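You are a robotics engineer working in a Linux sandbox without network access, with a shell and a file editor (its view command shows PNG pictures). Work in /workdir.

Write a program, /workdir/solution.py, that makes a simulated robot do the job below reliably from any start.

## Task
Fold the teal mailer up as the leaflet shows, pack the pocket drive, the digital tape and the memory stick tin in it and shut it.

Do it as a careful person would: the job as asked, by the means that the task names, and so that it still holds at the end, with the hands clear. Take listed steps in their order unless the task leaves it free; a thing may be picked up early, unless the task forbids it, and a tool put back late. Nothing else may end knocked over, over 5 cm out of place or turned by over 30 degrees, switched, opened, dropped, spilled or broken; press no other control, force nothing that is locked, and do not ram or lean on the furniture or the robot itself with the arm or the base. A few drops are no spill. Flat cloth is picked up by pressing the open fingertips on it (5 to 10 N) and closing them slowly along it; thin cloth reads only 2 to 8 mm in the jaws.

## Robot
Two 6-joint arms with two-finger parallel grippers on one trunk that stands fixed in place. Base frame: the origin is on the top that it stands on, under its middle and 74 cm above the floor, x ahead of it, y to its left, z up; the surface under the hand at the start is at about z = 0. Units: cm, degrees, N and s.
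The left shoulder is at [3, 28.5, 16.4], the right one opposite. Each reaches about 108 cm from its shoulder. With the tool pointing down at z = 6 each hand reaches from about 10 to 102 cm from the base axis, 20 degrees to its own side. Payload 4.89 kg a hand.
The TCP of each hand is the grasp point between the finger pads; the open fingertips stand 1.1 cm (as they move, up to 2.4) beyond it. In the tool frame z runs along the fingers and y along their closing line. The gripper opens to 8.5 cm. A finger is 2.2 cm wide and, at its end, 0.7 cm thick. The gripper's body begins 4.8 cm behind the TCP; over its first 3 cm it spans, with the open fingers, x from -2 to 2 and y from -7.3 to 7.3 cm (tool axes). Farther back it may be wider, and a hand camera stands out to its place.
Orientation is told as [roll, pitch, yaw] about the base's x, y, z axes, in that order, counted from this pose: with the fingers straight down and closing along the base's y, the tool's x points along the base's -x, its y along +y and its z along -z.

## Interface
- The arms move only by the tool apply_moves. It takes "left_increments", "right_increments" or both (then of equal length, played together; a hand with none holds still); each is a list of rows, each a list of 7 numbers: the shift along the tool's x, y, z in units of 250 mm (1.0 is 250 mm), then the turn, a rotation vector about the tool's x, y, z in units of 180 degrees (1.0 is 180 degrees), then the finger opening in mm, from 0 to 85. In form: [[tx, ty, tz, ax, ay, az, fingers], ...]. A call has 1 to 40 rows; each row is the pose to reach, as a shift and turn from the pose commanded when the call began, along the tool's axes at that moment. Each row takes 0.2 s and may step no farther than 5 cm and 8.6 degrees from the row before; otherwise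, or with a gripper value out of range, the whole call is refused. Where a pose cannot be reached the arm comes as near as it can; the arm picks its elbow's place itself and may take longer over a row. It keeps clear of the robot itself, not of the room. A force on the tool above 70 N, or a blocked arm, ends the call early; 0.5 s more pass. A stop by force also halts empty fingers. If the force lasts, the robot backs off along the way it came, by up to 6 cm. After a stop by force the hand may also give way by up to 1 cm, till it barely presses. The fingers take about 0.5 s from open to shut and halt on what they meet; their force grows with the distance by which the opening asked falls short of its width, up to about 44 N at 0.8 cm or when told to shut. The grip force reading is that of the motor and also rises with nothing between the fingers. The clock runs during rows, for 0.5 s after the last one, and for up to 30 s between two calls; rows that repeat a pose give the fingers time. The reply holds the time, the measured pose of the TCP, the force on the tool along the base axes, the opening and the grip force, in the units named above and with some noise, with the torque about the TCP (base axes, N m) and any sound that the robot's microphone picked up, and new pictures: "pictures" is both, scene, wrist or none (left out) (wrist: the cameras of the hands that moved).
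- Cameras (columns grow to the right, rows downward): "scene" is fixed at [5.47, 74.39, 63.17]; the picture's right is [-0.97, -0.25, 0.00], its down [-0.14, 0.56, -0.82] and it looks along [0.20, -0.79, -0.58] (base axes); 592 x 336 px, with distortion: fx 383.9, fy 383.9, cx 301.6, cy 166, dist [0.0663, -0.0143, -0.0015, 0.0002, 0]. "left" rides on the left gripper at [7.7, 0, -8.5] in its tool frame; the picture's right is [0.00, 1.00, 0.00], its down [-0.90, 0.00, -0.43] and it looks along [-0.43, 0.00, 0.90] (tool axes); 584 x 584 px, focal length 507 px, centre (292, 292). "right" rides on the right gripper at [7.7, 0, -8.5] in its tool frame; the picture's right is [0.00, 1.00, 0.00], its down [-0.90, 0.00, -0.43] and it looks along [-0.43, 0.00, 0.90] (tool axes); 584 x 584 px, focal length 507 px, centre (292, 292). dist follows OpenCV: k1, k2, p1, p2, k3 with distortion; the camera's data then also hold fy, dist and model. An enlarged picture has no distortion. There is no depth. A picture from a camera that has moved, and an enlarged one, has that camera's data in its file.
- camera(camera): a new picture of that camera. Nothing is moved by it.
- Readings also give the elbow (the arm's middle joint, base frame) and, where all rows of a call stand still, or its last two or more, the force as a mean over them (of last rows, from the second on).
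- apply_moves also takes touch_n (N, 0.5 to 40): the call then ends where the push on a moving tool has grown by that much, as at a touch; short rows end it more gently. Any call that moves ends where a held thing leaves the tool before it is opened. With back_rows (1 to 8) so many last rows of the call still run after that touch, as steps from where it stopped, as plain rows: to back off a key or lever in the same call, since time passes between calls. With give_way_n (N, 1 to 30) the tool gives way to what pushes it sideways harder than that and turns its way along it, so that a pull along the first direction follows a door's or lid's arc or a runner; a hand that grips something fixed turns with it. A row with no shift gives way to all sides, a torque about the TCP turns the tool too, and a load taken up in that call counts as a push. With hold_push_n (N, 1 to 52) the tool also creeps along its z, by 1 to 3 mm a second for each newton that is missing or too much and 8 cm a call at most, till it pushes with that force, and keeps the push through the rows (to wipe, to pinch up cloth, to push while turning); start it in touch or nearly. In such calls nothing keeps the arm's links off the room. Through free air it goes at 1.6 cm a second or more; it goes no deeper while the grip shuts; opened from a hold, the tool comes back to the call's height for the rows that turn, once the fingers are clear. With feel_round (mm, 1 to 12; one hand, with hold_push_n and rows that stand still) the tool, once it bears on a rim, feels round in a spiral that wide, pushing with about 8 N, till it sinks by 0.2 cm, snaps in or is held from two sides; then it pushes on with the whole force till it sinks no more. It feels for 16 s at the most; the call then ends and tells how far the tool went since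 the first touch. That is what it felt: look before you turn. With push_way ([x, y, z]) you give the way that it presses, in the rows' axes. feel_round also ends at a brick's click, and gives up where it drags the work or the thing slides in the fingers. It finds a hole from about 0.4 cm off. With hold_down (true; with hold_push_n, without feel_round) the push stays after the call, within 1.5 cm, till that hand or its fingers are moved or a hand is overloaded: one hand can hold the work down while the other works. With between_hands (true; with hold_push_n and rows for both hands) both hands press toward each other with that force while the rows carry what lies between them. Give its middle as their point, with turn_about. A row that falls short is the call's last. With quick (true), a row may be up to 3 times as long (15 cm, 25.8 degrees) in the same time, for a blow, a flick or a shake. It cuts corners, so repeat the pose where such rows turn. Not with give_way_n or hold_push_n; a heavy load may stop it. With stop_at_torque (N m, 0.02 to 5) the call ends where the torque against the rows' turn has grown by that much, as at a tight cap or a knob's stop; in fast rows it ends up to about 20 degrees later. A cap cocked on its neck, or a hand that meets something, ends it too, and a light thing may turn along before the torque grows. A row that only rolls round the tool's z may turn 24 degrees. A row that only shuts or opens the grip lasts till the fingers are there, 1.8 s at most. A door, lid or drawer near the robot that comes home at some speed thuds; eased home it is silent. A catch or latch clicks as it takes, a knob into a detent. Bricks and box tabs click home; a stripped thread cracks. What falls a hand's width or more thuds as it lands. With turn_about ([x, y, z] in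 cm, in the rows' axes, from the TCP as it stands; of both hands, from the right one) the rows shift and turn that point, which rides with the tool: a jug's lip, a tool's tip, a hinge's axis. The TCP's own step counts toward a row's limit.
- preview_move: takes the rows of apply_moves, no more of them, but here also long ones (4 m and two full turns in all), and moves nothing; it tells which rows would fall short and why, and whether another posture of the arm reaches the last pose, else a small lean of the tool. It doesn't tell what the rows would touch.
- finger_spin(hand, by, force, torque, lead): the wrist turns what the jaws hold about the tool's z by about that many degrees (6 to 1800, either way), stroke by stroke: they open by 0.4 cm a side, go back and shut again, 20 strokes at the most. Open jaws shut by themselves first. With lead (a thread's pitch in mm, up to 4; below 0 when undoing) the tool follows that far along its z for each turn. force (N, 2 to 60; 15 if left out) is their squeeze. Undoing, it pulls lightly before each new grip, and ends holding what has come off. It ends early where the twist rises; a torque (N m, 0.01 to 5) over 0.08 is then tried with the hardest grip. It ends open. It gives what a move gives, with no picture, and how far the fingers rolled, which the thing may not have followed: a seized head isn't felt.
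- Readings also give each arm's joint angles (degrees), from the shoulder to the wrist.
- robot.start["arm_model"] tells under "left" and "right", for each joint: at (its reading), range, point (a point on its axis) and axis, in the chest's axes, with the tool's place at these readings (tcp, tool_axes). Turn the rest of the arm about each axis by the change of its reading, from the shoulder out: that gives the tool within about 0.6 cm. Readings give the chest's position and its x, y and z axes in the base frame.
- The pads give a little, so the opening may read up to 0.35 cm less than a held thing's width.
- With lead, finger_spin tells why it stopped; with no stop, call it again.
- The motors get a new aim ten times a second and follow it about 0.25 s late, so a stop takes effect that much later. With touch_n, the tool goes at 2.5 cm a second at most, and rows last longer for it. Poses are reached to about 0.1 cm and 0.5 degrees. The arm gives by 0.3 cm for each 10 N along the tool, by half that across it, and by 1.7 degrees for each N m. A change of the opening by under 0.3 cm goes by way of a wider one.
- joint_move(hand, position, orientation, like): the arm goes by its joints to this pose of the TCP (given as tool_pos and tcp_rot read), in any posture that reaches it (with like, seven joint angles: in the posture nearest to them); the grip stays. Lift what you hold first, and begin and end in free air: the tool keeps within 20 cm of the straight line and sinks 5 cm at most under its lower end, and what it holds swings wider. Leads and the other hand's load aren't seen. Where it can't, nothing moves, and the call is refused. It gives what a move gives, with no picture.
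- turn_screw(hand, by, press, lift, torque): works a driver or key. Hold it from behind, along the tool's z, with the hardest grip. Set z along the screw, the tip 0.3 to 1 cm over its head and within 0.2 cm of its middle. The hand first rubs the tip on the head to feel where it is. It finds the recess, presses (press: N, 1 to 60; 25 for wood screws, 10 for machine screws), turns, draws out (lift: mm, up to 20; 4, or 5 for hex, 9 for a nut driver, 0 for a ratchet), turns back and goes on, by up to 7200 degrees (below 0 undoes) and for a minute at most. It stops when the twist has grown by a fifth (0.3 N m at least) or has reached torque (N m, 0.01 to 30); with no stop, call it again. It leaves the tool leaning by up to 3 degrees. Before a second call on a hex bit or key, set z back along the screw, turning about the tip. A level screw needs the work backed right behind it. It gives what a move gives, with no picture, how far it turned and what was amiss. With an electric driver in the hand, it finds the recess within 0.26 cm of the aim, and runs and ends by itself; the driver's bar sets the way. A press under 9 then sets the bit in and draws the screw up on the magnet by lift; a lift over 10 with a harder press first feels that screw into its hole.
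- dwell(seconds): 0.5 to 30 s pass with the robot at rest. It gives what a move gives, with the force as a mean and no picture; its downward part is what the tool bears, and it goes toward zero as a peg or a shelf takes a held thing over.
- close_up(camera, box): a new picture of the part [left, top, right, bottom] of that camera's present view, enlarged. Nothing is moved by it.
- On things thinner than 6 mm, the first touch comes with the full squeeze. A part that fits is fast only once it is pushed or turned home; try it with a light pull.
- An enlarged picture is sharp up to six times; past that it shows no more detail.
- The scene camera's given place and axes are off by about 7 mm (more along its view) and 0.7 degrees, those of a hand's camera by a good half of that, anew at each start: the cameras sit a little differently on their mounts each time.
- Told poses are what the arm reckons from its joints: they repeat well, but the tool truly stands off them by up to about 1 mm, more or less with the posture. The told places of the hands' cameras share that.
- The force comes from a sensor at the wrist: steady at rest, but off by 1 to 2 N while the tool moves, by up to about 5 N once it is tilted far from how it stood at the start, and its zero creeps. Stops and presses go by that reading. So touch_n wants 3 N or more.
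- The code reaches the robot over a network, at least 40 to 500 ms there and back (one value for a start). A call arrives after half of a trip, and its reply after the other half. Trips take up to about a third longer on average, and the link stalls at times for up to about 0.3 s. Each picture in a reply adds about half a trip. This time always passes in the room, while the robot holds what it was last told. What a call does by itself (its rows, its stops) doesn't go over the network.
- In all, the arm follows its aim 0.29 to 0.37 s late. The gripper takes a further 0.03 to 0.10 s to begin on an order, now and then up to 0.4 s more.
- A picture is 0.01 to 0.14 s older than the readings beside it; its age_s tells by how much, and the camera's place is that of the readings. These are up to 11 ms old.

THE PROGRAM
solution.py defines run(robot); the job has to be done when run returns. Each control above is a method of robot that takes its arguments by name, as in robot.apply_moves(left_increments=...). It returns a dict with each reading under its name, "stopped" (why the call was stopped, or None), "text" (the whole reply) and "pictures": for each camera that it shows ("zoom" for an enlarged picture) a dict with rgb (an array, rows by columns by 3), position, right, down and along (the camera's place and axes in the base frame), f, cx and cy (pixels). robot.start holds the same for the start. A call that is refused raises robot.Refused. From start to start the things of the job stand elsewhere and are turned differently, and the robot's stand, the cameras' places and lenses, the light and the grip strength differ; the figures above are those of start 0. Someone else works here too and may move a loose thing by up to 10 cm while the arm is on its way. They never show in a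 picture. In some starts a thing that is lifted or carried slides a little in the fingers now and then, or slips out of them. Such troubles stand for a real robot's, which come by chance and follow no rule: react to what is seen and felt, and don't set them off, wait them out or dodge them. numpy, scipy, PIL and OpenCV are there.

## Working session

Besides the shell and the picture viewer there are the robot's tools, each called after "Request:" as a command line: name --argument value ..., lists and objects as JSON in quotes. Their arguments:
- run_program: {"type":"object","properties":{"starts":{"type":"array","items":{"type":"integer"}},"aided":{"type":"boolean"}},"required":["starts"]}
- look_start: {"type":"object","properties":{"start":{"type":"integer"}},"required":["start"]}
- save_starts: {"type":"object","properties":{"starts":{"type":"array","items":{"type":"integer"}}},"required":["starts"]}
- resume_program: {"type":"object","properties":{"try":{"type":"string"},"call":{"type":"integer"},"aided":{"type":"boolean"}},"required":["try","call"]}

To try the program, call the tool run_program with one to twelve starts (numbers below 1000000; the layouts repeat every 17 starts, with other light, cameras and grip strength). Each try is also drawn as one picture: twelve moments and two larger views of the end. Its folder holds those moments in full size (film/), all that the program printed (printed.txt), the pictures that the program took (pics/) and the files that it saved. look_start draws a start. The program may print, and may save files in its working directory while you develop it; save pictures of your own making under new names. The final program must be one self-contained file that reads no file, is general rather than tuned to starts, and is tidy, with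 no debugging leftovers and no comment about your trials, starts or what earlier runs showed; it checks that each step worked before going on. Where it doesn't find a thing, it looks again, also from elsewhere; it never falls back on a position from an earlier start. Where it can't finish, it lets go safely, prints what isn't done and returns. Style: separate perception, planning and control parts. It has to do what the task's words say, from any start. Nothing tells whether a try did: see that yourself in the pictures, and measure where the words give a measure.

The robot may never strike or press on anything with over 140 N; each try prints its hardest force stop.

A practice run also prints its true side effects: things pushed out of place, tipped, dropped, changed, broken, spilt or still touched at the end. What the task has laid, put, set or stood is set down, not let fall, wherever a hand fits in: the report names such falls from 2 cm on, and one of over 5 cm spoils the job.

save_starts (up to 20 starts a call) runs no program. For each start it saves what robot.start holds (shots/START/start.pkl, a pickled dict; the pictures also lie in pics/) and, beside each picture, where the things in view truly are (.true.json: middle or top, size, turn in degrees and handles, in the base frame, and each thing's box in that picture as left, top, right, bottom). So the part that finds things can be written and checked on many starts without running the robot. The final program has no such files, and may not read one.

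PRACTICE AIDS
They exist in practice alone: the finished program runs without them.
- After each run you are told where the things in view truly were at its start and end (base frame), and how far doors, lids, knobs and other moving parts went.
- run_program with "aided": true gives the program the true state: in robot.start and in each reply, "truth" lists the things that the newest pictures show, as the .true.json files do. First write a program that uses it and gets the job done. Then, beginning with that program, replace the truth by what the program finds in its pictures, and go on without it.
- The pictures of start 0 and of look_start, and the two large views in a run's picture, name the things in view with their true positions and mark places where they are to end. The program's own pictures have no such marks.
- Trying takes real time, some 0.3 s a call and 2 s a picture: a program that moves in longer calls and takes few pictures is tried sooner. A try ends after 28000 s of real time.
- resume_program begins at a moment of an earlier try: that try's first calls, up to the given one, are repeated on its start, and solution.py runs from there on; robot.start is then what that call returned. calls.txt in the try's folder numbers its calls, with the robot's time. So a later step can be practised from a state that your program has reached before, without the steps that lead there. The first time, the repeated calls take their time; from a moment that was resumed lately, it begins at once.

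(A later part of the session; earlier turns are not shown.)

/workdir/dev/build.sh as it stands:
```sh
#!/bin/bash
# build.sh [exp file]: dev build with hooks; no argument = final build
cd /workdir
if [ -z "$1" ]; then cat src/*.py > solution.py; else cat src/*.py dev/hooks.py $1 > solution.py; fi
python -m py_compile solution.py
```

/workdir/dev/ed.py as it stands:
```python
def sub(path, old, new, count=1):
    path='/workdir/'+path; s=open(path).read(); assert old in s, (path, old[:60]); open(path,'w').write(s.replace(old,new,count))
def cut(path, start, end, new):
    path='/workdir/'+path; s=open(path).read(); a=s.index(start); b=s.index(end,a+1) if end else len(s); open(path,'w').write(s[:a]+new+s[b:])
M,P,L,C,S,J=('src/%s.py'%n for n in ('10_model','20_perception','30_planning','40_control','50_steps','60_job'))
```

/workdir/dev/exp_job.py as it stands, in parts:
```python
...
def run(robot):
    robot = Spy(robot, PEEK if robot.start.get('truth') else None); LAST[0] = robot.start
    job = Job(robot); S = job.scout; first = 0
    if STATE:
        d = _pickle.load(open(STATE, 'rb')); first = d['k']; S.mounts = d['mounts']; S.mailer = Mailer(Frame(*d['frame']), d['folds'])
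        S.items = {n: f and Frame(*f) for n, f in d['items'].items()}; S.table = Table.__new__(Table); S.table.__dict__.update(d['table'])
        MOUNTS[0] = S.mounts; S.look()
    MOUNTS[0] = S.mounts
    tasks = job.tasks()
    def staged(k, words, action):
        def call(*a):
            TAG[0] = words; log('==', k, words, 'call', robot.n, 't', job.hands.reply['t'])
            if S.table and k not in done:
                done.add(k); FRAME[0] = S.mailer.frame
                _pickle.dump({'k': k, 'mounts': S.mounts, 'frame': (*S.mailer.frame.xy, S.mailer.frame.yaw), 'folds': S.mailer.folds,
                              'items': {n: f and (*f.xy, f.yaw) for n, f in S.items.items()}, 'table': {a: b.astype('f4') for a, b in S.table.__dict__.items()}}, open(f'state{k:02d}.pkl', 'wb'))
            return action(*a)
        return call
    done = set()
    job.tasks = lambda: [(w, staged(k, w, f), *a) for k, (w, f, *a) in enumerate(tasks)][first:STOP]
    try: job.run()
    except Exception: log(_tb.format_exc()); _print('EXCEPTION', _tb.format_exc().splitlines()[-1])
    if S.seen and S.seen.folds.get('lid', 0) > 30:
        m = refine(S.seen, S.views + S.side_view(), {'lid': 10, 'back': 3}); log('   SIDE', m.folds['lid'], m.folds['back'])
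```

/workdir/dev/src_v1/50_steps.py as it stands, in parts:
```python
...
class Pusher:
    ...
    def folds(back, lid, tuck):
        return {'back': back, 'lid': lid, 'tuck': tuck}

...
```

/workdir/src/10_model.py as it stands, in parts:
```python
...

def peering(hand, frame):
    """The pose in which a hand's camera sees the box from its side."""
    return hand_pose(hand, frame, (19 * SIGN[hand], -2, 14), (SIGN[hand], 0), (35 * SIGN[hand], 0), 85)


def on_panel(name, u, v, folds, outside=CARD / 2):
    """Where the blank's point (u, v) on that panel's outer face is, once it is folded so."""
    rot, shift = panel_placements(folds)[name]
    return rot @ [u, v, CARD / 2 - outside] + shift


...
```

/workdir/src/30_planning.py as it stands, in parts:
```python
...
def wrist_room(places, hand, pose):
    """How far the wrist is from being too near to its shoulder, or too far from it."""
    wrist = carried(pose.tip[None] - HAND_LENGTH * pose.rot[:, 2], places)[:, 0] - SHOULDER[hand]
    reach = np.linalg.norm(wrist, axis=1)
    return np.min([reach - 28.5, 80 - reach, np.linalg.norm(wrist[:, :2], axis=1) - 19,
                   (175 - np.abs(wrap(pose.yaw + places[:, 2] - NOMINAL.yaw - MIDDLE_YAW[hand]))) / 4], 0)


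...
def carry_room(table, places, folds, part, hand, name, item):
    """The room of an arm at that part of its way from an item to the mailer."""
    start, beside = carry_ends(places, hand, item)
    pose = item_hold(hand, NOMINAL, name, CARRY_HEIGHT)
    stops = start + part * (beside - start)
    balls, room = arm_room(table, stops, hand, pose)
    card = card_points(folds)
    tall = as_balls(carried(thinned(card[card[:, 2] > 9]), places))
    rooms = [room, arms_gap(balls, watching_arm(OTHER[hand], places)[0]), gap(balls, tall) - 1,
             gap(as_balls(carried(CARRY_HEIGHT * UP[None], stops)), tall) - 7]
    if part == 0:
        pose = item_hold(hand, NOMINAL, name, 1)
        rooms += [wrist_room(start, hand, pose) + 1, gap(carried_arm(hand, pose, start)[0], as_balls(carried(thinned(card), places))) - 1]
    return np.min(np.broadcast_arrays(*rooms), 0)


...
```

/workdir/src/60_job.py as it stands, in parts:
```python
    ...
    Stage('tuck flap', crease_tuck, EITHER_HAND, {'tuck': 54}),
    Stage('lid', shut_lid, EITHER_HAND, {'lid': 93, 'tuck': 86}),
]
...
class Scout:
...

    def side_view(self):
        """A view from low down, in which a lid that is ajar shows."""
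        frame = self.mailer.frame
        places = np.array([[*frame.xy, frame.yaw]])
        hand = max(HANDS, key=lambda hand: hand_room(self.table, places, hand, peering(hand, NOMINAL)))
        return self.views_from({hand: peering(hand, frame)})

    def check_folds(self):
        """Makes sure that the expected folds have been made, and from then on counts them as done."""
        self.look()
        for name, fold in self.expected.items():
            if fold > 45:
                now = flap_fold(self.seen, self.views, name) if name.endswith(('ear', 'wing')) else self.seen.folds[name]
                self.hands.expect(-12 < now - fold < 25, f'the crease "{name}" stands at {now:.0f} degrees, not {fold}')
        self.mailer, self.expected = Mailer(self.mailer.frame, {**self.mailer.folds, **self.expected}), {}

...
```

View /workdir/tmp/v.png

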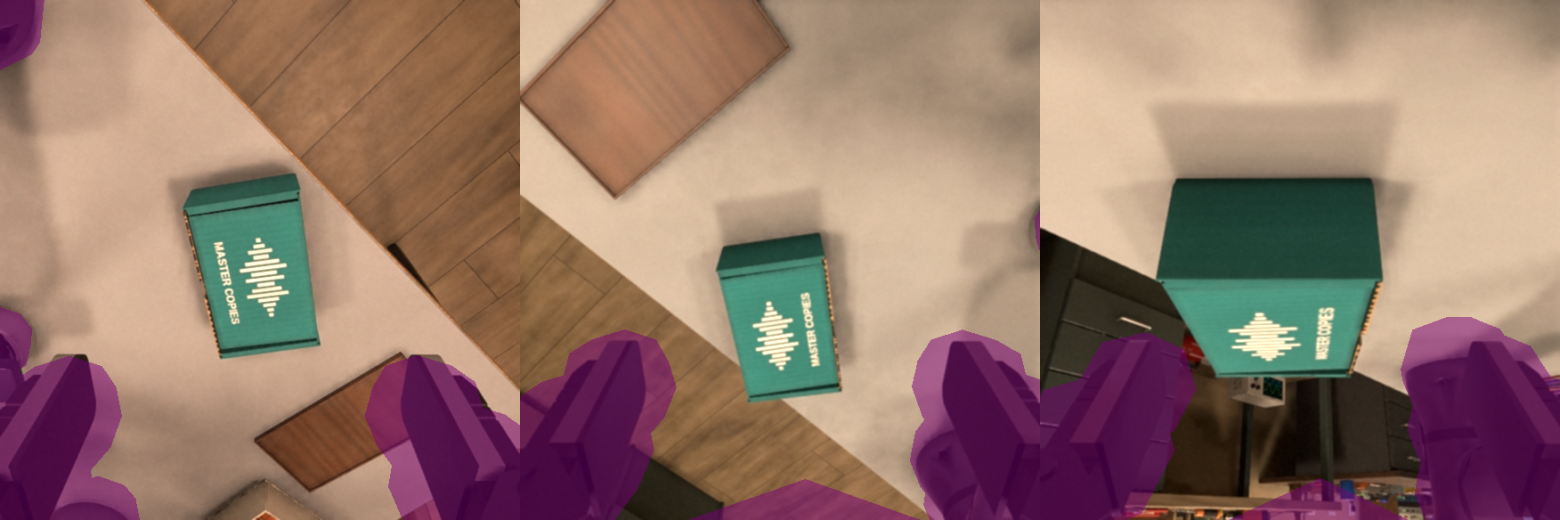

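```bash
cd /workdir; cat > /tmp/e.py <<'EOF'
import sys; sys.path.insert(0,'dev')
from ed import *
cut(M,'def peering','def on_panel','')
cut(J,'    def side_view','    def check_folds','')
sub(J,"{'lid': 93, 'tuck': 86}","{'lid': 96, 'tuck': 86}")
sub(L,"wrist_room(start, hand, pose) + 1,","wrist_room(start, hand, pose) + 3.3,")
cut('dev/exp_job.py',"    if S.seen and S.seen.folds.get('lid'",None,'')
EOF
python /tmp/e.py; python dev/plan_test.py 8 5; dev/build.sh dev/exp_job.py; rm -rf dev/src_040; cp -r src dev/src_040
```

```text
/032_start5 [17.75 -5.69] -59
   front wall ['right', -3, -1] room 1.5 by None to [ 19. -15.] -84 card 1.5 10s
   lid up ['left'] room 0.6 by left to [ 22. -12.] -54 card 1.5 hand 1.6 2s
   back wall ['right'] room 1.8 by left to [25.  -7.5] -102 card 3.0 hand 2.7 2s
   right ears ['right', True] room 1.2 by left to [38.5 -1.5] -96 card 2.9 hand 5.7 3s
   left side wall ['left'] room 2.2 by left to [ 37. -12.] -90 card 3.3 hand 14.2 4s
   pocket drive ['left', 'pocket drive'] room 2.3 0s
   digital tape ['left', 'digital tape'] room 4.1 0s
   memory stick tin ['left', 'memory stick tin'] room 5.1 0s
   lid ['right'] room 2.7 by left to [ 26.5 -12. ] -90 card 7.6 hand 8.5 6s
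/032_start8 [ 15.91 -12.81] -79
   front wall ['right', -6, -1] room 1.1 by None to [ 17.5 -16.5] -78 card 1.1 6s
   lid up ['left'] room 0.5 by left to [ 22. -12.] -54 card 0.5 hand 1.3 2s
   back wall ['right'] room 1.9 by left to [ 28.  -10.5] -108 card 1.7 hand 2.7 2s
   right ears ['right', True] room 1.2 by left to [38.5 -1.5] -96 card 2.0 hand 9.7 2s
   left side wall ['left'] room 1.5 by left to [ 37.  -10.5] -84 card 2.2 hand 12.1 3s
   pocket drive ['left', 'pocket drive'] room 2.5 0s
   digital tape ['left', 'digital tape'] room 5.2 0s
   memory stick tin ['left', 'memory stick tin'] room 6.0 0s
   lid ['right'] room 1.9 by left to [ 28. -12.] -84 card 7.0 hand 10.1 5s
```

Request:
run_program --starts '[28,29,31,32,33,38,39,42,43,132]' --aided true

```text
start 28: the program ran to its end; ended at 746 s after 319 calls; force stops 0; side effects: none; picture: runs/040_start28/film.png
truly, at the start (base frame, cm): teal mailer middle [18.0, -6.8, 0.2], turned -96.0 degrees; pocket drive middle [7.8, 27.0, 1.3], turned -97.0 degrees; teal mailer inside top [18.4, -6.9, 0.3], turned -96.0 degrees; digital tape middle [16.3, 26.0, 1.3], turned -97.0 degrees; memory stick tin middle [24.7, 25.0, 1.4], turned -97.0 degrees; leaflet middle [62.2, -8.6, 13.3], turned -89.0 degrees; teal mailer left lid wing middle [38.4, 2.3, 0.2], turned to 0.0 degrees (shut 90.0, open 0.0); teal mailer tuck flap middle [46.2, -10.0, 0.2], turned to -0.0 degrees (shut 90.0, open 0.0); orange t-shirt middle [48.0, 38.9, 4.0], its own corners (two of the hem, then the upper outer ends) [[47.6, 30.8, 0.7], [45.7, 38.4, 0.6], [57.8, 40.5, 0.6], [40.7, 32.8, 0.8]], the middle of its top edge [53.3, 48.1, 0.7], 17% lying open; teal mailer lid middle [37.1, -9.0, 0.2], turned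 to -0.0 degrees (shut 90.0, open 0.0); teal mailer left back ear middle [28.9, 4.3, 0.2], turned to 0.0 degrees (shut 90.0, open 0.0); shirt basket middle [49.0, 38.0, 3.0], turned -90.0 degrees; teal mailer back wall middle [27.7, -7.9, 0.2], turned to -0.0 degrees (shut 90.0, open 0.0); teal mailer right lid wing middle [35.9, -20.2, 0.2], turned to 0.0 degrees (shut 90.0, open 0.0); teal mailer left outer wall middle [19.5, 6.5, 0.2], turned to 0.0 degrees (shut 90.0, open 0.0); teal mailer left wall top middle [19.9, 10.4, 0.2], turned to 0.0 degrees (shut 90.0, open 0.0)
truly, at the end (base frame, cm): teal mailer right wall top middle [26.6, -21.6, 7.3], turned to 81.3 degrees (shut 90.0, open 0.0); teal mailer left wall top middle [26.5, -2.5, 7.3], turned to 88.3 degrees (shut 90.0, open 0.0); teal mailer lid middle [26.6, -12.0, 7.1], turned to 90.4 degrees (shut 90.0, open 0.0); teal mailer right lid wing middle [26.6, -20.6, 4.4], turned to 94.0 degrees (shut 90.0, open 0.0); teal mailer right inner wall middle [26.6, -21.2, 3.9], turned to 98.1 degrees (shut 90.0, open 0.0); teal mailer right outer wall middle [26.6, -21.9, 3.7], turned to 89.7 degrees (shut 90.0, open 0.0); teal mailer left lid wing middle [26.6, -3.5, 4.4], turned to 94.5 degrees (shut 90.0, open 0.0); teal mailer left outer wall middle [26.5, -2.2, 3.7], turned to 89.6 degrees (shut 90.0, open 0.0); teal mailer left inner wall middle [26.5, -2.9, 3.8], turned to 91.1 degrees (shut 90.0, open 0.0); teal mailer tuck flap middle [20.6, -12.0, 3.7], turned to 89.2 degrees (shut 90.0, open 0.0); teal mailer back wall middle [32.6, -12.0, 3.7], turned to 91.1 degrees (shut 90.0, open 0.0); teal mailer front wall middle [20.3, -12.1, 3.7], turned to 89.2 degrees (shut 90.0, open 0.0)
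truly, parts that move: teal mailer left lid wing turns from 90 (shut) to 0 (open) degrees: 0 at the start, 0 to 164.3 on the way, 94.5 at the end; teal mailer tuck flap turns from 90 (shut) to 0 (open) degrees: -0 at the start, -0 to 113.6 on the way, 89.2 at the end; teal mailer lid turns from 90 (shut) to 0 (open) degrees: -0 at the start, -4.6 to 90.4 on the way, 90.4 at the end; teal mailer left back ear turns from 90 (shut) to 0 (open) degrees: 0 at the start, -38.7 to 141.6 on the way, 89.5 at the end; teal mailer back wall turns from 90 (shut) to 0 (open) degrees: -0 at the start, -0.2 to 151.1 on the way, 91.1 at the end; teal mailer right lid wing turns from 90 (shut) to 0 (open) degrees: 0 at the start, 0 to 163.1 on the way, 94 at the end; teal mailer left outer wall turns from 90 (shut) to 0 (open) degrees: 0 at the start, 0 to 90.4 on the way, 89.6 at the end; teal mailer left wall top turns from 90 (shut) to 0 (open) degrees: 0 at the start, -0.8 to 91 on the way, 88.3 at the end
The mailer is packed and shut.

start 29: the program ran to its end; ended at 1226 s after 434 calls; force stops 0; side effects: none; picture: runs/040_start29/film.png
truly, at the start (base frame, cm): teal mailer middle [18.6, -12.4, 0.2], turned -83.0 degrees; pocket drive middle [8.9, 25.3, 1.3], turned -82.0 degrees; teal mailer inside top [19.0, -12.3, 0.3], turned -83.0 degrees; digital tape middle [17.4, 26.5, 1.3], turned -82.0 degrees; memory stick tin middle [25.8, 27.6, 1.4], turned -82.0 degrees; orange t-shirt middle [48.0, 38.9, 4.0], its own corners (two of the hem, then the upper outer ends) [[47.6, 30.8, 0.7], [45.7, 38.4, 0.6], [57.8, 40.5, 0.6], [40.7, 32.8, 0.8]], the middle of its top edge [53.3, 48.1, 0.7], 17% lying open; shirt basket middle [49.0,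 38.0, 3.0], turned -90.0 degrees; leaflet middle [62.0, -7.8, 13.3], turned -91.0 degrees; teal mailer left lid wing middle [36.3, 1.3, 0.2], turned to 0.0 degrees (shut 90.0, open 0.0); teal mailer tuck flap middle [46.8, -8.8, 0.2], turned to -0.0 degrees (shut 90.0, open 0.0); teal mailer lid middle [37.7, -10.0, 0.2], turned to -0.0 degrees (shut 90.0, open 0.0); teal mailer left back ear middle [26.6, 1.0, 0.2], turned to 0.0 degrees (shut 90.0, open 0.0); teal mailer back wall middle [28.2, -11.2, 0.2], turned to -0.0 degrees (shut 90.0, open 0.0); teal mailer right lid wing middle [39.1, -21.3, 0.2], turned to 0.0 degrees (shut 90.0, open 0.0); outgoing tray middle [17.4, 26.5, 0.5], turned -82.0 degrees; teal mailer left outer wall middle [16.9, 0.9, 0.2], turned to 0.0 degrees (shut 90.0, open 0.0)
truly, at the end (base frame, cm): teal mailer right wall top middle [31.1, -21.2, 7.3], turned to 82.7 degrees (shut 90.0, open 0.0); teal mailer left wall top middle [27.4, -2.5, 7.3], turned to 85.9 degrees (shut 90.0, open 0.0); teal mailer lid middle [29.3, -11.9, 7.1], turned to 90.7 degrees (shut 90.0, open 0.0); teal mailer right lid wing middle [31.0, -20.1, 4.4], turned to 96.8 degrees (shut 90.0, open 0.0); teal mailer right inner wall middle [31.1, -20.8, 3.8], turned to 96.6 degrees (shut 90.0, open 0.0); teal mailer right outer wall middle [31.2, -21.5, 3.7], turned to 89.7 degrees (shut 90.0, open 0.0); teal mailer left lid wing middle [27.7, -3.9, 4.5], turned to 102.4 degrees (shut 90.0, open 0.0); teal mailer left outer wall middle [27.3, -2.2, 3.7], turned to 89.6 degrees (shut 90.0, open 0.0); teal mailer left inner wall middle [27.5, -2.9, 3.8], turned to 93.5 degrees (shut 90.0, open 0.0); teal mailer tuck flap middle [23.5, -13.0, 3.7], turned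 to 88.9 degrees (shut 90.0, open 0.0); teal mailer front wall middle [23.2, -13.1, 3.7], turned to 89.2 degrees (shut 90.0, open 0.0); teal mailer back wall middle [35.2, -10.7, 3.7], turned to 91.1 degrees (shut 90.0, open 0.0)
truly, parts that move: teal mailer left lid wing turns from 90 (shut) to 0 (open) degrees: 0 at the start, 0 to 171.3 on the way, 102.4 at the end; teal mailer tuck flap turns from 90 (shut) to 0 (open) degrees: -0 at the start, -0 to 112.8 on the way, 88.9 at the end; teal mailer lid turns from 90 (shut) to 0 (open) degrees: -0 at the start, -4.5 to 90.7 on the way, 90.7 at the end; teal mailer left back ear turns from 90 (shut) to 0 (open) degrees: 0 at the start, -45.7 to 144.2 on the way, 89.6 at the end; teal mailer back wall turns from 90 (shut) to 0 (open) degrees: -0 at the start, -0 to 152.9 on the way, 91.1 at the end; teal mailer right lid wing turns from 90 (shut) to 0 (open) degrees: 0 at the start, 0 to 165.9 on the way, 96.8 at the end; teal mailer left outer wall turns from 90 (shut) to 0 (open) degrees: 0 at the start, 0 to 90.4 on the way, 89.6 at the end; teal mailer right back ear turns from 90 (shut) to 0 (open) degrees: 0 at the start, -45.7 to 143.6 on the way, 89.5 at the end
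Trying to fold the front wall: the crease "front" stands at 36 degrees, not 87.
Trying to pack the pocket drive: it slipped out of the fingers.
Trying to pack the digital tape: it is not where it was seen.
Trying to fold the left wing: the crease "left wing" stands at 5 degrees, not 94.
Trying to fold the left wing: the crease "left wing" stands at 8 degrees, not 94.
Trying to fold the left wing: the crease "left wing" stands at 8 degrees, not 94.
The mailer is packed and shut.

start 31: the program ran to its end; ended at 870 s after 323 calls; force stops 0; side effects: none; picture: runs/040_start31/film.png
truly, at the start (base frame, cm): teal mailer middle [16.9, -8.0, 0.2], turned -102.0 degrees; pocket drive middle [9.9, 25.3, 1.3], turned -93.0 degrees; teal mailer inside top [17.3, -8.1, 0.3], turned -102.0 degrees; digital tape middle [18.5, 24.9, 1.3], turned -93.0 degrees; memory stick tin middle [26.9, 24.5, 1.4], turned -93.0 degrees; orange t-shirt middle [48.0, 38.9, 4.0], its own corners (two of the hem, then the upper outer ends) [[47.5, 30.8, 0.7], [45.7, 38.4, 0.6], [57.8, 40.5, 0.6], [40.7, 32.8, 0.8]], the middle of its top edge [53.3, 48.1, 0.7], 17% lying open; shirt basket middle [49.0, 38.0, 3.0], turned -90.0 degrees; teal mailer left lid wing middle [38.1, -0.8, 0.2], turned to 0.0 degrees (shut 90.0, open 0.0); leaflet middle [61.7, -14.9, 13.3], turned -92.0 degrees; teal mailer tuck flap middle [44.7, -13.8, 0.2], turned to -0.0 degrees (shut 90.0, open 0.0); teal mailer left back ear middle [28.8, 2.1, 0.2], turned to 0.0 degrees (shut 90.0, open 0.0); teal mailer lid middle [35.7, -11.9, 0.2], turned to -0.0 degrees (shut 90.0, open 0.0); teal mailer back wall middle [26.4, -10.0, 0.2], turned to -0.0 degrees (shut 90.0, open 0.0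); teal mailer left wall top middle [20.4, 8.9, 0.2], turned to 0.0 degrees (shut 90.0, open 0.0); teal mailer left inner wall middle [21.2, 12.7, 0.2], turned to 0.0 degrees (shut 90.0, open 0.0); teal mailer left outer wall middle [19.6, 5.1, 0.2], turned to 0.0 degrees (shut 90.0, open 0.0)
truly, at the end (base frame, cm): teal mailer middle [26.9, -12.1, 0.2], turned -90.0 degrees; teal mailer right wall top middle [26.9, -21.7, 7.3], turned to 84.6 degrees (shut 90.0, open 0.0); teal mailer left wall top middle [27.0, -2.6, 7.3], turned to 87.9 degrees (shut 90.0, open 0.0); teal mailer lid middle [26.9, -12.1, 7.1], turned to 90.2 degrees (shut 90.0, open 0.0); teal mailer right lid wing middle [26.9, -20.6, 4.5], turned to 95.8 degrees (shut 90.0, open 0.0); teal mailer right outer wall middle [26.9, -22.0, 3.7], turned to 89.6 degrees (shut 90.0, open 0.0); teal mailer right inner wall middle [26.9, -21.3, 3.8], turned to 94.8 degrees (shut 90.0, open 0.0); teal mailer left lid wing middle [27.0, -3.7, 4.5], turned to 95.5 degrees (shut 90.0, open 0.0); teal mailer left outer wall middle [27.0, -2.3, 3.7], turned to 89.6 degrees (shut 90.0, open 0.0); teal mailer left inner wall middle [27.0, -3.0, 3.8], turned to 91.5 degrees (shut 90.0, open 0.0); teal mailer tuck flap middle [21.0, -12.1, 3.8], turned to 89.5 degrees (shut 90.0, open 0.0); teal mailer back wall middle [33.0, -12.2, 3.7], turned to 91.1 degrees (shut 90.0, open 0.0); teal mailer front wall middle [20.7, -12.1, 3.7], turned to 89.2 degrees (shut 90.0, open 0.0)
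truly, parts that move: teal mailer left lid wing turns from 90 (shut) to 0 (open) degrees: 0 at the start, 0 to 165.3 on the way, 95.5 at the end; teal mailer tuck flap turns from 90 (shut) to 0 (open) degrees: -0 at the start, -0 to 112.2 on the way, 89.5 at the end; teal mailer left back ear turns from 90 (shut) to 0 (open) degrees: 0 at the start, -44.7 to 142.2 on the way, 89.5 at the end; teal mailer lid turns from 90 (shut) to 0 (open) degrees: -0 at the start, -4.4 to 90.2 on the way, 90.2 at the end; teal mailer back wall turns from 90 (shut) to 0 (open) degrees: -0 at the start, -0.3 to 152.5 on the way, 91.1 at the end; teal mailer left wall top turns from 90 (shut) to 0 (open) degrees: 0 at the start, -0.8 to 91.8 on the way, 87.9 at the end; teal mailer left inner wall turns from 90 (shut) to 0 (open) degrees: 0 at the start, -0.1 to 135.2 on the way, 91.5 at the end; teal mailer left outer wall turns from 90 (shut) to 0 (open) degrees: 0 at the start, 0 to 90.4 on the way, 89.6 at the end
The mailer is packed and shut.

start 32: the program ran to its end; ended at 886 s after 358 calls; force stops 0; side effects: none; picture: runs/040_start32/film.png
truly, at the start (base frame, cm): teal mailer middle [21.2, -12.9, 0.2], turned -57.0 degrees; pocket drive middle [8.0, 27.3, 1.3], turned -88.0 degrees; teal mailer inside top [21.5, -12.7, 0.3], turned -57.0 degrees; digital tape middle [16.6, 27.6, 1.3], turned -88.0 degrees; memory stick tin middle [25.0, 27.9, 1.4], turned -88.0 degrees; leaflet middle [62.0, -12.5, 13.3], turned -91.0 degrees; teal mailer tuck flap middle [45.0, 2.6, 0.2], turned to -0.0 degrees (shut 90.0, open 0.0); teal mailer lid middle [37.3, -2.4, 0.2], turned to -0.0 degrees (shut 90.0, open 0.0); teal mailer right lid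 wing middle [43.5, -11.9, 0.2], turned to 0.0 degrees (shut 90.0, open 0.0); orange t-shirt middle [48.0, 38.9, 4.0], its own corners (two of the hem, then the upper outer ends) [[47.6, 30.8, 0.7], [45.7, 38.4, 0.6], [57.8, 40.5, 0.6], [40.7, 32.8, 0.8]], the middle of its top edge [53.3, 48.1, 0.7], 17% lying open; teal mailer left lid wing middle [31.1, 7.1, 0.2], turned to 0.0 degrees (shut 90.0, open 0.0); teal mailer back wall middle [29.3, -7.6, 0.2], turned to -0.0 degrees (shut 90.0, open 0.0); shirt basket middle [49.0, 38.0, 3.0], turned -90.0 degrees; teal mailer right back ear middle [35.9, -18.0, 0.2], turned to 0.0 degrees (shut 90.0, open 0.0); teal mailer left back ear middle [22.5, 2.6, 0.2], turned to 0.0 degrees (shut 90.0, open 0.0); teal mailer right outer wall middle [28.5, -24.2, 0.2], turned to 0.0 degrees (shut 90.0, open 0.0)
truly, at the end (base frame, cm): teal mailer right wall top middle [28.9, -20.0, 7.3], turned to 85.2 degrees (shut 90.0, open 0.0); teal mailer left wall top middle [27.1, -1.0, 7.3], turned to 87.4 degrees (shut 90.0, open 0.0); teal mailer right lid wing middle [28.8, -18.8, 4.5], turned to 96.5 degrees (shut 90.0, open 0.0); teal mailer lid middle [28.0, -10.5, 7.2], turned to 89.8 degrees (shut 90.0, open 0.0); teal mailer right outer wall middle [28.9, -20.3, 3.7], turned to 89.6 degrees (shut 90.0, open 0.0); teal mailer right inner wall middle [28.8, -19.6, 3.8], turned to 94.2 degrees (shut 90.0, open 0.0); teal mailer left lid wing middle [27.2, -2.1, 4.5], turned to 95.2 degrees (shut 90.0, open 0.0); teal mailer left outer wall middle [27.0, -0.7, 3.7], turned to 89.6 degrees (shut 90.0, open 0.0); teal mailer left inner wall middle [27.1, -1.4, 3.8], turned to 92.0 degrees (shut 90.0, open 0.0); teal mailer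 tuck flap middle [22.1, -11.0, 3.9], turned to 89.9 degrees (shut 90.0, open 0.0); teal mailer front wall middle [21.8, -11.1, 3.7], turned to 89.2 degrees (shut 90.0, open 0.0); teal mailer back wall middle [34.0, -9.9, 3.7], turned to 91.1 degrees (shut 90.0, open 0.0)
truly, parts that move: teal mailer tuck flap turns from 90 (shut) to 0 (open) degrees: -0 at the start, -0 to 113.8 on the way, 89.9 at the end; teal mailer lid turns from 90 (shut) to 0 (open) degrees: -0 at the start, -0.4 to 89.8 on the way, 89.8 at the end; teal mailer right lid wing turns from 90 (shut) to 0 (open) degrees: 0 at the start, 0 to 166.9 on the way, 96.5 at the end; teal mailer left lid wing turns from 90 (shut) to 0 (open) degrees: 0 at the start, 0 to 165 on the way, 95.2 at the end; teal mailer back wall turns from 90 (shut) to 0 (open) degrees: -0 at the start, -0.1 to 150.9 on the way, 91.1 at the end; teal mailer right back ear turns from 90 (shut) to 0 (open) degrees: 0 at the start, -37.9 to 143.4 on the way, 89.6 at the end; teal mailer left back ear turns from 90 (shut) to 0 (open) degrees: 0 at the start, -37.9 to 145.4 on the way, 89.5 at the end; teal mailer right outer wall turns from 90 (shut) to 0 (open) degrees: 0 at the start, -0.1 to 90.4 on the way, 89.6 at the end
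Trying to fold the right side wall: the side wall is not between the fingers.
The mailer is packed and shut.

start 33: the program ran to its end; ended at 898 s after 317 calls; force stops 0; side effects: none; picture: runs/040_start33/film.png
truly, at the start (base frame, cm): teal mailer middle [16.2, -11.6, 0.2], turned -100.0 degrees; pocket drive middle [8.8, 27.8, 1.3], turned -90.0 degrees; teal mailer inside top [16.6, -11.7, 0.3], turned -100.0 degrees; digital tape middle [17.4, 27.8, 1.3], turned -90.0 degrees; memory stick tin middle [25.8, 27.8, 1.4], turned -90.0 degrees; leaflet middle [61.9, -10.8, 13.3], turned -88.0 degrees; orange t-shirt middle [48.0, 38.9, 4.0], its own corners (two of the hem, then the upper outer ends) [[47.6, 30.8, 0.7], [45.7, 38.4, 0.6], [57.8, 40.5, 0.6], [40.7, 32.8, 0.8]], the middle of its top edge [53.3, 48.1, 0.7], 17% lying open; teal mailer left lid wing middle [37.2, -3.7, 0.2], turned to 0.0 degrees (shut 90.0, open 0.0); shirt basket middle [49.0, 38.0, 3.0], turned -90.0 degrees; teal mailer tuck flap middle [44.2, -16.4, 0.2], turned to -0.0 degrees (shut 90.0, open 0.0); teal mailer lid middle [35.2, -14.9, 0.2], turned to -0.0 degrees (shut 90.0, open 0.0); teal mailer left back ear middle [27.8, -1.1, 0.2], turned to 0.0 degrees (shut 90.0, open 0.0); teal mailer back wall middle [25.8, -13.2, 0.2], turned to -0.0 degrees (shut 90.0, open 0.0); teal mailer left wall top middle [19.2, 5.4, 0.2], turned to 0.0 degrees (shut 90.0, open 0.0); teal mailer left outer wall middle [18.5, 1.6, 0.2], turned to 0.0 degrees (shut 90.0, open 0.0); teal mailer left inner wall middle [19.8, 9.2, 0.2], turned to 0.0 degrees (shut 90.0, open 0.0)
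truly, at the end (base frame, cm): teal mailer right wall top middle [26.3, -18.5, 7.3], turned to 83.3 degrees (shut 90.0, open 0.0); teal mailer left wall top middle [26.4, 0.6, 7.3], turned to 89.4 degrees (shut 90.0, open 0.0); teal mailer right lid wing middle [26.4, -17.5, 4.5], turned to 92.8 degrees (shut 90.0, open 0.0); teal mailer right outer wall middle [26.3, -18.8, 3.7], turned to 89.7 degrees (shut 90.0, open 0.0); teal mailer right inner wall middle [26.3, -18.1, 3.8], turned to 96.1 degrees (shut 90.0, open 0.0); teal mailer lid middle [26.4, -9.0, 7.1], turned to 90.0 degrees (shut 90.0, open 0.0); teal mailer left lid wing middle [26.5, -0.6, 4.5], turned to 98.1 degrees (shut 90.0, open 0.0); teal mailer left outer wall middle [26.5, 0.9, 3.7], turned to 89.6 degrees (shut 90.0, open 0.0); teal mailer left inner wall middle [26.4, 0.2, 3.8], turned to 90.0 degrees (shut 90.0, open 0.0)
truly, parts that move: teal mailer left lid wing turns from 90 (shut) to 0 (open) degrees: 0 at the start, 0 to 169.3 on the way, 98.1 at the end; teal mailer tuck flap turns from 90 (shut) to 0 (open) degrees: -0 at the start, -0 to 111.7 on the way, 89.7 at the end; teal mailer lid turns from 90 (shut) to 0 (open) degrees: -0 at the start, -4.5 to 90 on the way, 90 at the end; teal mailer left back ear turns from 90 (shut) to 0 (open) degrees: 0 at the start, -40.8 to 143.1 on the way, 90.1 at the end; teal mailer back wall turns from 90 (shut) to 0 (open) degrees: -0 at the start, -0 to 151.6 on the way, 91.1 at the end; teal mailer left wall top turns from 90 (shut) to 0 (open) degrees: 0 at the start, -0.8 to 92.2 on the way, 89.4 at the end; teal mailer left outer wall turns from 90 (shut) to 0 (open) degrees: 0 at the start, 0 to 90.4 on the way, 89.6 at the end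; teal mailer left inner wall turns from 90 (shut) to 0 (open) degrees: 0 at the start, -0.2 to 133.4 on the way, 90 at the end
The mailer is packed and shut.

start 38: the program ran to its end; ended at 820 s after 352 calls; force stops 0; side effects: none; picture: runs/040_start38/film.png
truly, at the start (base frame, cm): teal mailer middle [18.9, -13.9, 0.2], turned -73.0 degrees; pocket drive middle [9.5, 24.1, 1.3], turned -83.0 degrees; teal mailer inside top [19.3, -13.8, 0.3], turned -73.0 degrees; digital tape middle [18.0, 25.1, 1.3], turned -83.0 degrees; memory stick tin middle [26.4, 26.1, 1.4], turned -83.0 degrees; leaflet middle [61.8, -11.2, 13.3], turned -91.0 degrees; teal mailer tuck flap middle [46.1, -5.7, 0.2], turned to -0.0 degrees (shut 90.0, open 0.0); orange t-shirt middle [48.0, 38.9, 4.0], its own corners (two of the hem, then the upper outer ends) [[47.6, 30.8, 0.7], [45.7, 38.4, 0.6], [57.8, 40.5, 0.6], [40.7, 32.8, 0.8]], the middle of its top edge [53.3, 48.1, 0.7], 17% lying open; shirt basket middle [49.0, 38.0, 3.0], turned -90.0 degrees; teal mailer lid middle [37.3, -8.3, 0.2], turned to -0.0 degrees (shut 90.0, open 0.0); teal mailer right lid wing middle [40.7, -19.2, 0.2], turned to 0.0 degrees (shut 90.0, open 0.0); teal mailer left lid wing middle [34.1, 2.6, 0.2], turned to 0.0 degrees (shut 90.0, open 0.0); teal mailer back wall middle [28.2, -11.1, 0.2], turned to -0.0 degrees (shut 90.0, open 0.0); teal mailer right back ear middle [31.6, -22.9, 0.2], turned to 0.0 degrees (shut 90.0, open 0.0); teal mailer left back ear middle [24.5, 0.6, 0.2], turned to 0.0 degrees (shut 90.0, open 0.0)
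truly, at the end (base frame, cm): teal mailer middle [27.7, -12.0, 0.2], turned -90.0 degrees; teal mailer tuck flap middle [20.8, -11.9, 13.2], turned to 51.7 degrees (shut 90.0, open 0.0); teal mailer right lid wing middle [27.2, -20.4, 8.5], turned to 94.8 degrees (shut 90.0, open 0.0); teal mailer lid middle [28.8, -12.0, 10.7], turned to 53.9 degrees (shut 90.0, open 0.0); teal mailer right wall top middle [27.6, -21.5, 7.3], turned to 84.4 degrees (shut 90.0, open 0.0); teal mailer left lid wing middle [27.3, -3.5, 8.5], turned to 95.8 degrees (shut 90.0, open 0.0); teal mailer left wall top middle [27.7, -2.4, 7.3], turned to 89.5 degrees (shut 90.0, open 0.0); teal mailer right outer wall middle [27.6, -21.8, 3.7], turned to 89.6 degrees (shut 90.0, open 0.0); teal mailer right inner wall middle [27.6, -21.1, 3.8], turned to 95.0 degrees (shut 90.0, open 0.0); teal mailer right front ear middle [23.9, -21.5, 3.8], turned to 89.5 degrees (shut 90.0, open 0.0); teal mailer left outer wall middle [27.7, -2.1, 3.7], turned to 89.6 degrees (shut 90.0, open 0.0); teal mailer left front ear middle [24.0, -2.4, 3.8], turned to 89.5 degrees (shut 90.0, open 0.0); teal mailer back wall middle [33.8, -12.0, 3.7], turned to 91.1 degrees (shut 90.0, open 0.0); teal mailer front wall middle [21.2, -11.9, 3.7], turned to 84.9 degrees (shut 90.0, open 0.0)
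truly, parts that move: teal mailer tuck flap turns from 90 (shut) to 0 (open) degrees: -0 at the start, -0 to 112 on the way, 51.7 at the end; teal mailer lid turns from 90 (shut) to 0 (open) degrees: -0 at the start, -4.1 to 85.3 on the way, 53.9 at the end; teal mailer right lid wing turns from 90 (shut) to 0 (open) degrees: 0 at the start, 0 to 164.5 on the way, 94.8 at the end; teal mailer left lid wing turns from 90 (shut) to 0 (open) degrees: 0 at the start, 0 to 166.1 on the way, 95.8 at the end; teal mailer back wall turns from 90 (shut) to 0 (open) degrees: -0 at the start, -0 to 152 on the way, 91.1 at the end; teal mailer right back ear turns from 90 (shut) to 0 (open) degrees: 0 at the start, -42.1 to 143.7 on the way, 89.6 at the end; teal mailer left back ear turns from 90 (shut) to 0 (open) degrees: 0 at the start, -42.1 to 143 on the way, 89.6 at the end; teal mailer right outer wall turns from 90 (shut) to 0 (open) degrees: 0 at the start, -0.1 to 90.4 on the way, 89.6 at the end
Trying to fold the lid: the crease "lid" stands at 52 degrees, not 96.
Trying to fold the lid: the crease "lid" stands at 54 degrees, not 96.
Trying to fold the lid: the crease "lid" stands at 54 degrees, not 96.
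Trying to fold the lid: the crease "lid" stands at 54 degrees, not 96.
Not done: fold the lid.

start 39: the program ran to its end; ended at 993 s after 413 calls; force stops 0; side effects: none; picture: runs/040_start39/film.png
truly, at the start (base frame, cm): teal mailer middle [17.7, -5.7, 0.2], turned -60.0 degrees; pocket drive middle [8.1, 27.9, 1.3], turned -88.0 degrees; teal mailer inside top [18.1, -5.4, 0.3], turned -60.0 degrees; digital tape middle [16.7, 28.2, 1.3], turned -88.0 degrees; memory stick tin middle [25.1, 28.5, 1.4], turned -88.0 degrees; leaflet middle [62.5, -10.9, 13.3], turned -91.0 degrees; teal mailer tuck flap middle [42.2, 8.7, 0.2], turned to -0.0 degrees (shut 90.0, open 0.0); teal mailer right lid wing middle [40.1, -5.7, 0.2], turned to 0.0 degrees (shut 90.0, open 0.0); teal mailer lid middle [34.3, 4.1, 0.2], turned to -0.0 degrees (shut 90.0, open 0.0); teal mailer right back ear middle [32.2, -11.4, 0.2], turned to 0.0 degrees (shut 90.0, open 0.0); teal mailer back wall middle [26.1, -0.7, 0.2], turned to -0.0 degrees (shut 90.0, open 0.0); teal mailer left lid wing middle [28.6, 13.9, 0.2], turned to 0.0 degrees (shut 90.0, open 0.0); teal mailer left back ear middle [19.8, 9.8, 0.2], turned to 0.0 degrees (shut 90.0, open 0.0); teal mailer right outer wall middle [24.5, -17.2, 0.2], turned to 0.0 degrees (shut 90.0, open 0.0); teal mailer right wall top middle [26.4, -20.6, 0.2], turned to 0.0 degrees (shut 90.0, open 0.0)
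truly, at the end (base frame, cm): teal mailer right wall top middle [33.6, -19.7, 7.3], turned to 85.3 degrees (shut 90.0, open 0.0); teal mailer left wall top middle [28.0, -1.5, 7.3], turned to 87.4 degrees (shut 90.0, open 0.0); teal mailer right lid wing middle [33.4, -18.6, 4.5], turned to 97.2 degrees (shut 90.0, open 0.0); teal mailer lid middle [30.9, -10.6, 7.1], turned to 90.6 degrees (shut 90.0, open 0.0); teal mailer right outer wall middle [33.7, -20.0, 3.7], turned to 89.6 degrees (shut 90.0, open 0.0); teal mailer right inner wall middle [33.5, -19.4, 3.8], turned to 94.1 degrees (shut 90.0, open 0.0); teal mailer left lid wing middle [28.4, -2.6, 4.5], turned to 96.1 degrees (shut 90.0, open 0.0); teal mailer left outer wall middle [27.9, -1.2, 3.7], turned to 89.6 degrees (shut 90.0, open 0.0); teal mailer left inner wall middle [28.1, -1.9, 3.8], turned to 92.0 degrees (shut 90.0, open 0.0); teal mailer tuck flap middle [25.2, -12.4, 3.8], turned to 89.0 degrees (shut 90.0, open 0.0); teal mailer front wall middle [24.9, -12.5, 3.7], turned to 89.8 degrees (shut 90.0, open 0.0)
truly, parts that move: teal mailer tuck flap turns from 90 (shut) to 0 (open) degrees: -0 at the start, -0 to 111.5 on the way, 89 at the end; teal mailer right lid wing turns from 90 (shut) to 0 (open) degrees: 0 at the start, 0 to 168.1 on the way, 97.2 at the end; teal mailer lid turns from 90 (shut) to 0 (open) degrees: -0 at the start, -0.7 to 90.6 on the way, 90.6 at the end; teal mailer right back ear turns from 90 (shut) to 0 (open) degrees: 0 at the start, -41.6 to 143.3 on the way, 89.5 at the end; teal mailer back wall turns from 90 (shut) to 0 (open) degrees: -0 at the start, -0.3 to 151.9 on the way, 90.5 at the end; teal mailer left lid wing turns from 90 (shut)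 to 0 (open) degrees: 0 at the start, 0 to 166.2 on the way, 96.1 at the end; teal mailer left back ear turns from 90 (shut) to 0 (open) degrees: 0 at the start, -41.6 to 143.8 on the way, 89.5 at the end; teal mailer right outer wall turns from 90 (shut) to 0 (open) degrees: 0 at the start, -0.1 to 90.4 on the way, 89.6 at the end
Trying to fold the front wall: the crease "front" stands at 11 degrees, not 87.
Trying to pack the pocket drive: the mailer has moved.
Trying to pack the pocket drive: it slipped out of the fingers.
The mailer is packed and shut.

start 42: the program ran to its end; ended at 1013 s after 371 calls; force stops 1, the hardest at 78 N; side effects: none; picture: runs/040_start42/film.png
truly, at the start (base frame, cm): teal mailer middle [15.8, -12.8, 0.2], turned -79.0 degrees; pocket drive middle [8.3, 27.4, 1.3], turned -101.0 degrees; teal mailer inside top [16.2, -12.7, 0.3], turned -79.0 degrees; digital tape middle [16.8, 25.8, 1.3], turned -101.0 degrees; memory stick tin middle [25.0, 24.2, 1.4], turned -101.0 degrees; leaflet middle [62.0, -6.1, 13.3], turned -89.0 degrees; orange t-shirt middle [48.0, 38.9, 4.0], its own corners (two of the hem, then the upper outer ends) [[47.6, 30.8, 0.7], [45.7, 38.4, 0.6], [57.8, 40.5, 0.6], [40.7, 32.8, 0.8]], the middle of its top edge [53.3, 48.1, 0.7], 17% lying open; shirt basket middle [49.0, 38.0, 3.0], turned -90.0 degrees; teal mailer tuck flap middle [43.7, -7.5, 0.2], turned to -0.0 degrees (shut 90.0, open 0.0); teal mailer left lid wing middle [32.7, 1.9, 0.2], turned to 0.0 degrees (shut 90.0, open 0.0); teal mailer lid middle [34.7, -9.2, 0.2], turned to -0.0 degrees (shut 90.0, open 0.0); teal mailer right lid wing middle [36.9, -20.4, 0.2], turned to 0.0 degrees (shut 90.0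, open 0.0); teal mailer left back ear middle [23.0, 1.0, 0.2], turned to 0.0 degrees (shut 90.0, open 0.0); teal mailer back wall middle [25.4, -11.0, 0.2], turned to -0.0 degrees (shut 90.0, open 0.0)
truly, at the end (base frame, cm): teal mailer right wall top middle [31.2, -20.1, 7.2], turned to 93.4 degrees (shut 90.0, open 0.0); teal mailer left wall top middle [28.7, -1.2, 7.3], turned to 88.1 degrees (shut 90.0, open 0.0); teal mailer right lid wing middle [31.1, -19.0, 4.4], turned to 95.4 degrees (shut 90.0, open 0.0); teal mailer lid middle [30.0, -10.6, 7.1], turned to 90.9 degrees (shut 90.0, open 0.0); teal mailer right outer wall middle [31.2, -20.4, 3.7], turned to 89.6 degrees (shut 90.0, open 0.0); teal mailer right inner wall middle [31.1, -19.7, 3.7], turned to 86.0 degrees (shut 90.0, open 0.0); teal mailer left lid wing middle [28.9, -2.2, 4.4], turned to 93.9 degrees (shut 90.0, open 0.0); teal mailer left outer wall middle [28.6, -0.9, 3.7], turned to 89.6 degrees (shut 90.0, open 0.0); teal mailer left inner wall middle [28.7, -1.6, 3.8], turned to 91.3 degrees (shut 90.0, open 0.0); teal mailer tuck flap middle [24.1, -11.4, 3.7], turned to 88.7 degrees (shut 90.0, open 0.0); teal mailer front wall middle [23.8, -11.5, 3.7], turned to 89.3 degrees (shut 90.0, open 0.0); teal mailer back wall middle [36.0, -9.8, 3.7], turned to 90.6 degrees (shut 90.0, open 0.0)
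truly, parts that move: teal mailer tuck flap turns from 90 (shut) to 0 (open) degrees: -0 at the start, -0 to 111.3 on the way, 88.7 at the end; teal mailer left lid wing turns from 90 (shut) to 0 (open) degrees: 0 at the start, 0 to 162.3 on the way, 93.9 at the end; teal mailer lid turns from 90 (shut) to 0 (open) degrees: -0 at the start, -1.8 to 90.9 on the way, 90.9 at the end; teal mailer right lid wing turns from 90 (shut) to 0 (open) degrees: 0 at the start, 0 to 164.2 on the way, 95.4 at the end; teal mailer left back ear turns from 90 (shut) to 0 (open) degrees: 0 at the start, -45.5 to 143.6 on the way, 89.6 at the end; teal mailer back wall turns from 90 (shut) to 0 (open) degrees: -0 at the start, -0 to 152.9 on the way, 90.6 at the end; teal mailer right back ear turns from 90 (shut) to 0 (open) degrees: 0 at the start, -45.5 to 143.2 on the way, 89.5 at the end; teal mailer right outer wall turns from 90 (shut) to 0 (open) degrees: 0 at the start, -0.1 to 90.4 on the way, 89.6 at the end
Trying to fold the front wall: the crease "front" stands at 30 degrees, not 87.
Trying to fold the left wing: the crease "left wing" stands at 140 degrees, not 94.
Trying to fold the right wing: a hand met something hard.
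The mailer is packed and shut.

start 43: the program ran to its end; ended at 906 s after 377 calls; force stops 0; side effects: none; picture: runs/040_start43/film.png
truly, at the start (base frame, cm): teal mailer middle [20.0, -6.7, 0.2], turned -96.0 degrees; pocket drive middle [7.9, 28.3, 1.3], turned -89.0 degrees; teal mailer inside top [20.4, -6.7, 0.3], turned -96.0 degrees; digital tape middle [16.5, 28.4, 1.3], turned -89.0 degrees; memory stick tin middle [24.9, 28.6, 1.4], turned -89.0 degrees; leaflet middle [62.5, -9.0, 13.3], turned -90.0 degrees; teal mailer left lid wing middle [40.4, 2.5, 0.2], turned to 0.0 degrees (shut 90.0, open 0.0); orange t-shirt middle [48.0, 38.9, 4.0], its own corners (two of the hem, then the upper outer ends) [[47.6, 30.8, 0.7], [45.7, 38.4, 0.6], [57.8, 40.5, 0.6], [40.7, 32.8, 0.8]], the middle of its top edge [53.3, 48.1, 0.7], 17% lying open; teal mailer tuck flap middle [48.3, -9.8, 0.2], turned to -0.0 degrees (shut 90.0, open 0.0); teal mailer lid middle [39.2, -8.8, 0.2], turned to -0.0 degrees (shut 90.0, open 0.0); teal mailer left back ear middle [30.9, 4.5, 0.2], turned to 0.0 degrees (shut 90.0, open 0.0); shirt basket middle [49.0, 38.0, 3.0], turned -90.0 degrees; teal mailer back wall middle [29.7, -7.7, 0.2], turned to -0.0 degrees (shut 90.0, open 0.0); teal mailer right lid wing middle [37.9, -20.1, 0.2], turned to 0.0 degrees (shut 90.0, open 0.0); teal mailer left outer wall middle [21.5, 6.7, 0.2], turned to 0.0 degrees (shut 90.0, open 0.0); teal mailer left wall top middle [21.9, 10.5, 0.2], turned to 0.0 degrees (shut 90.0, open 0.0)
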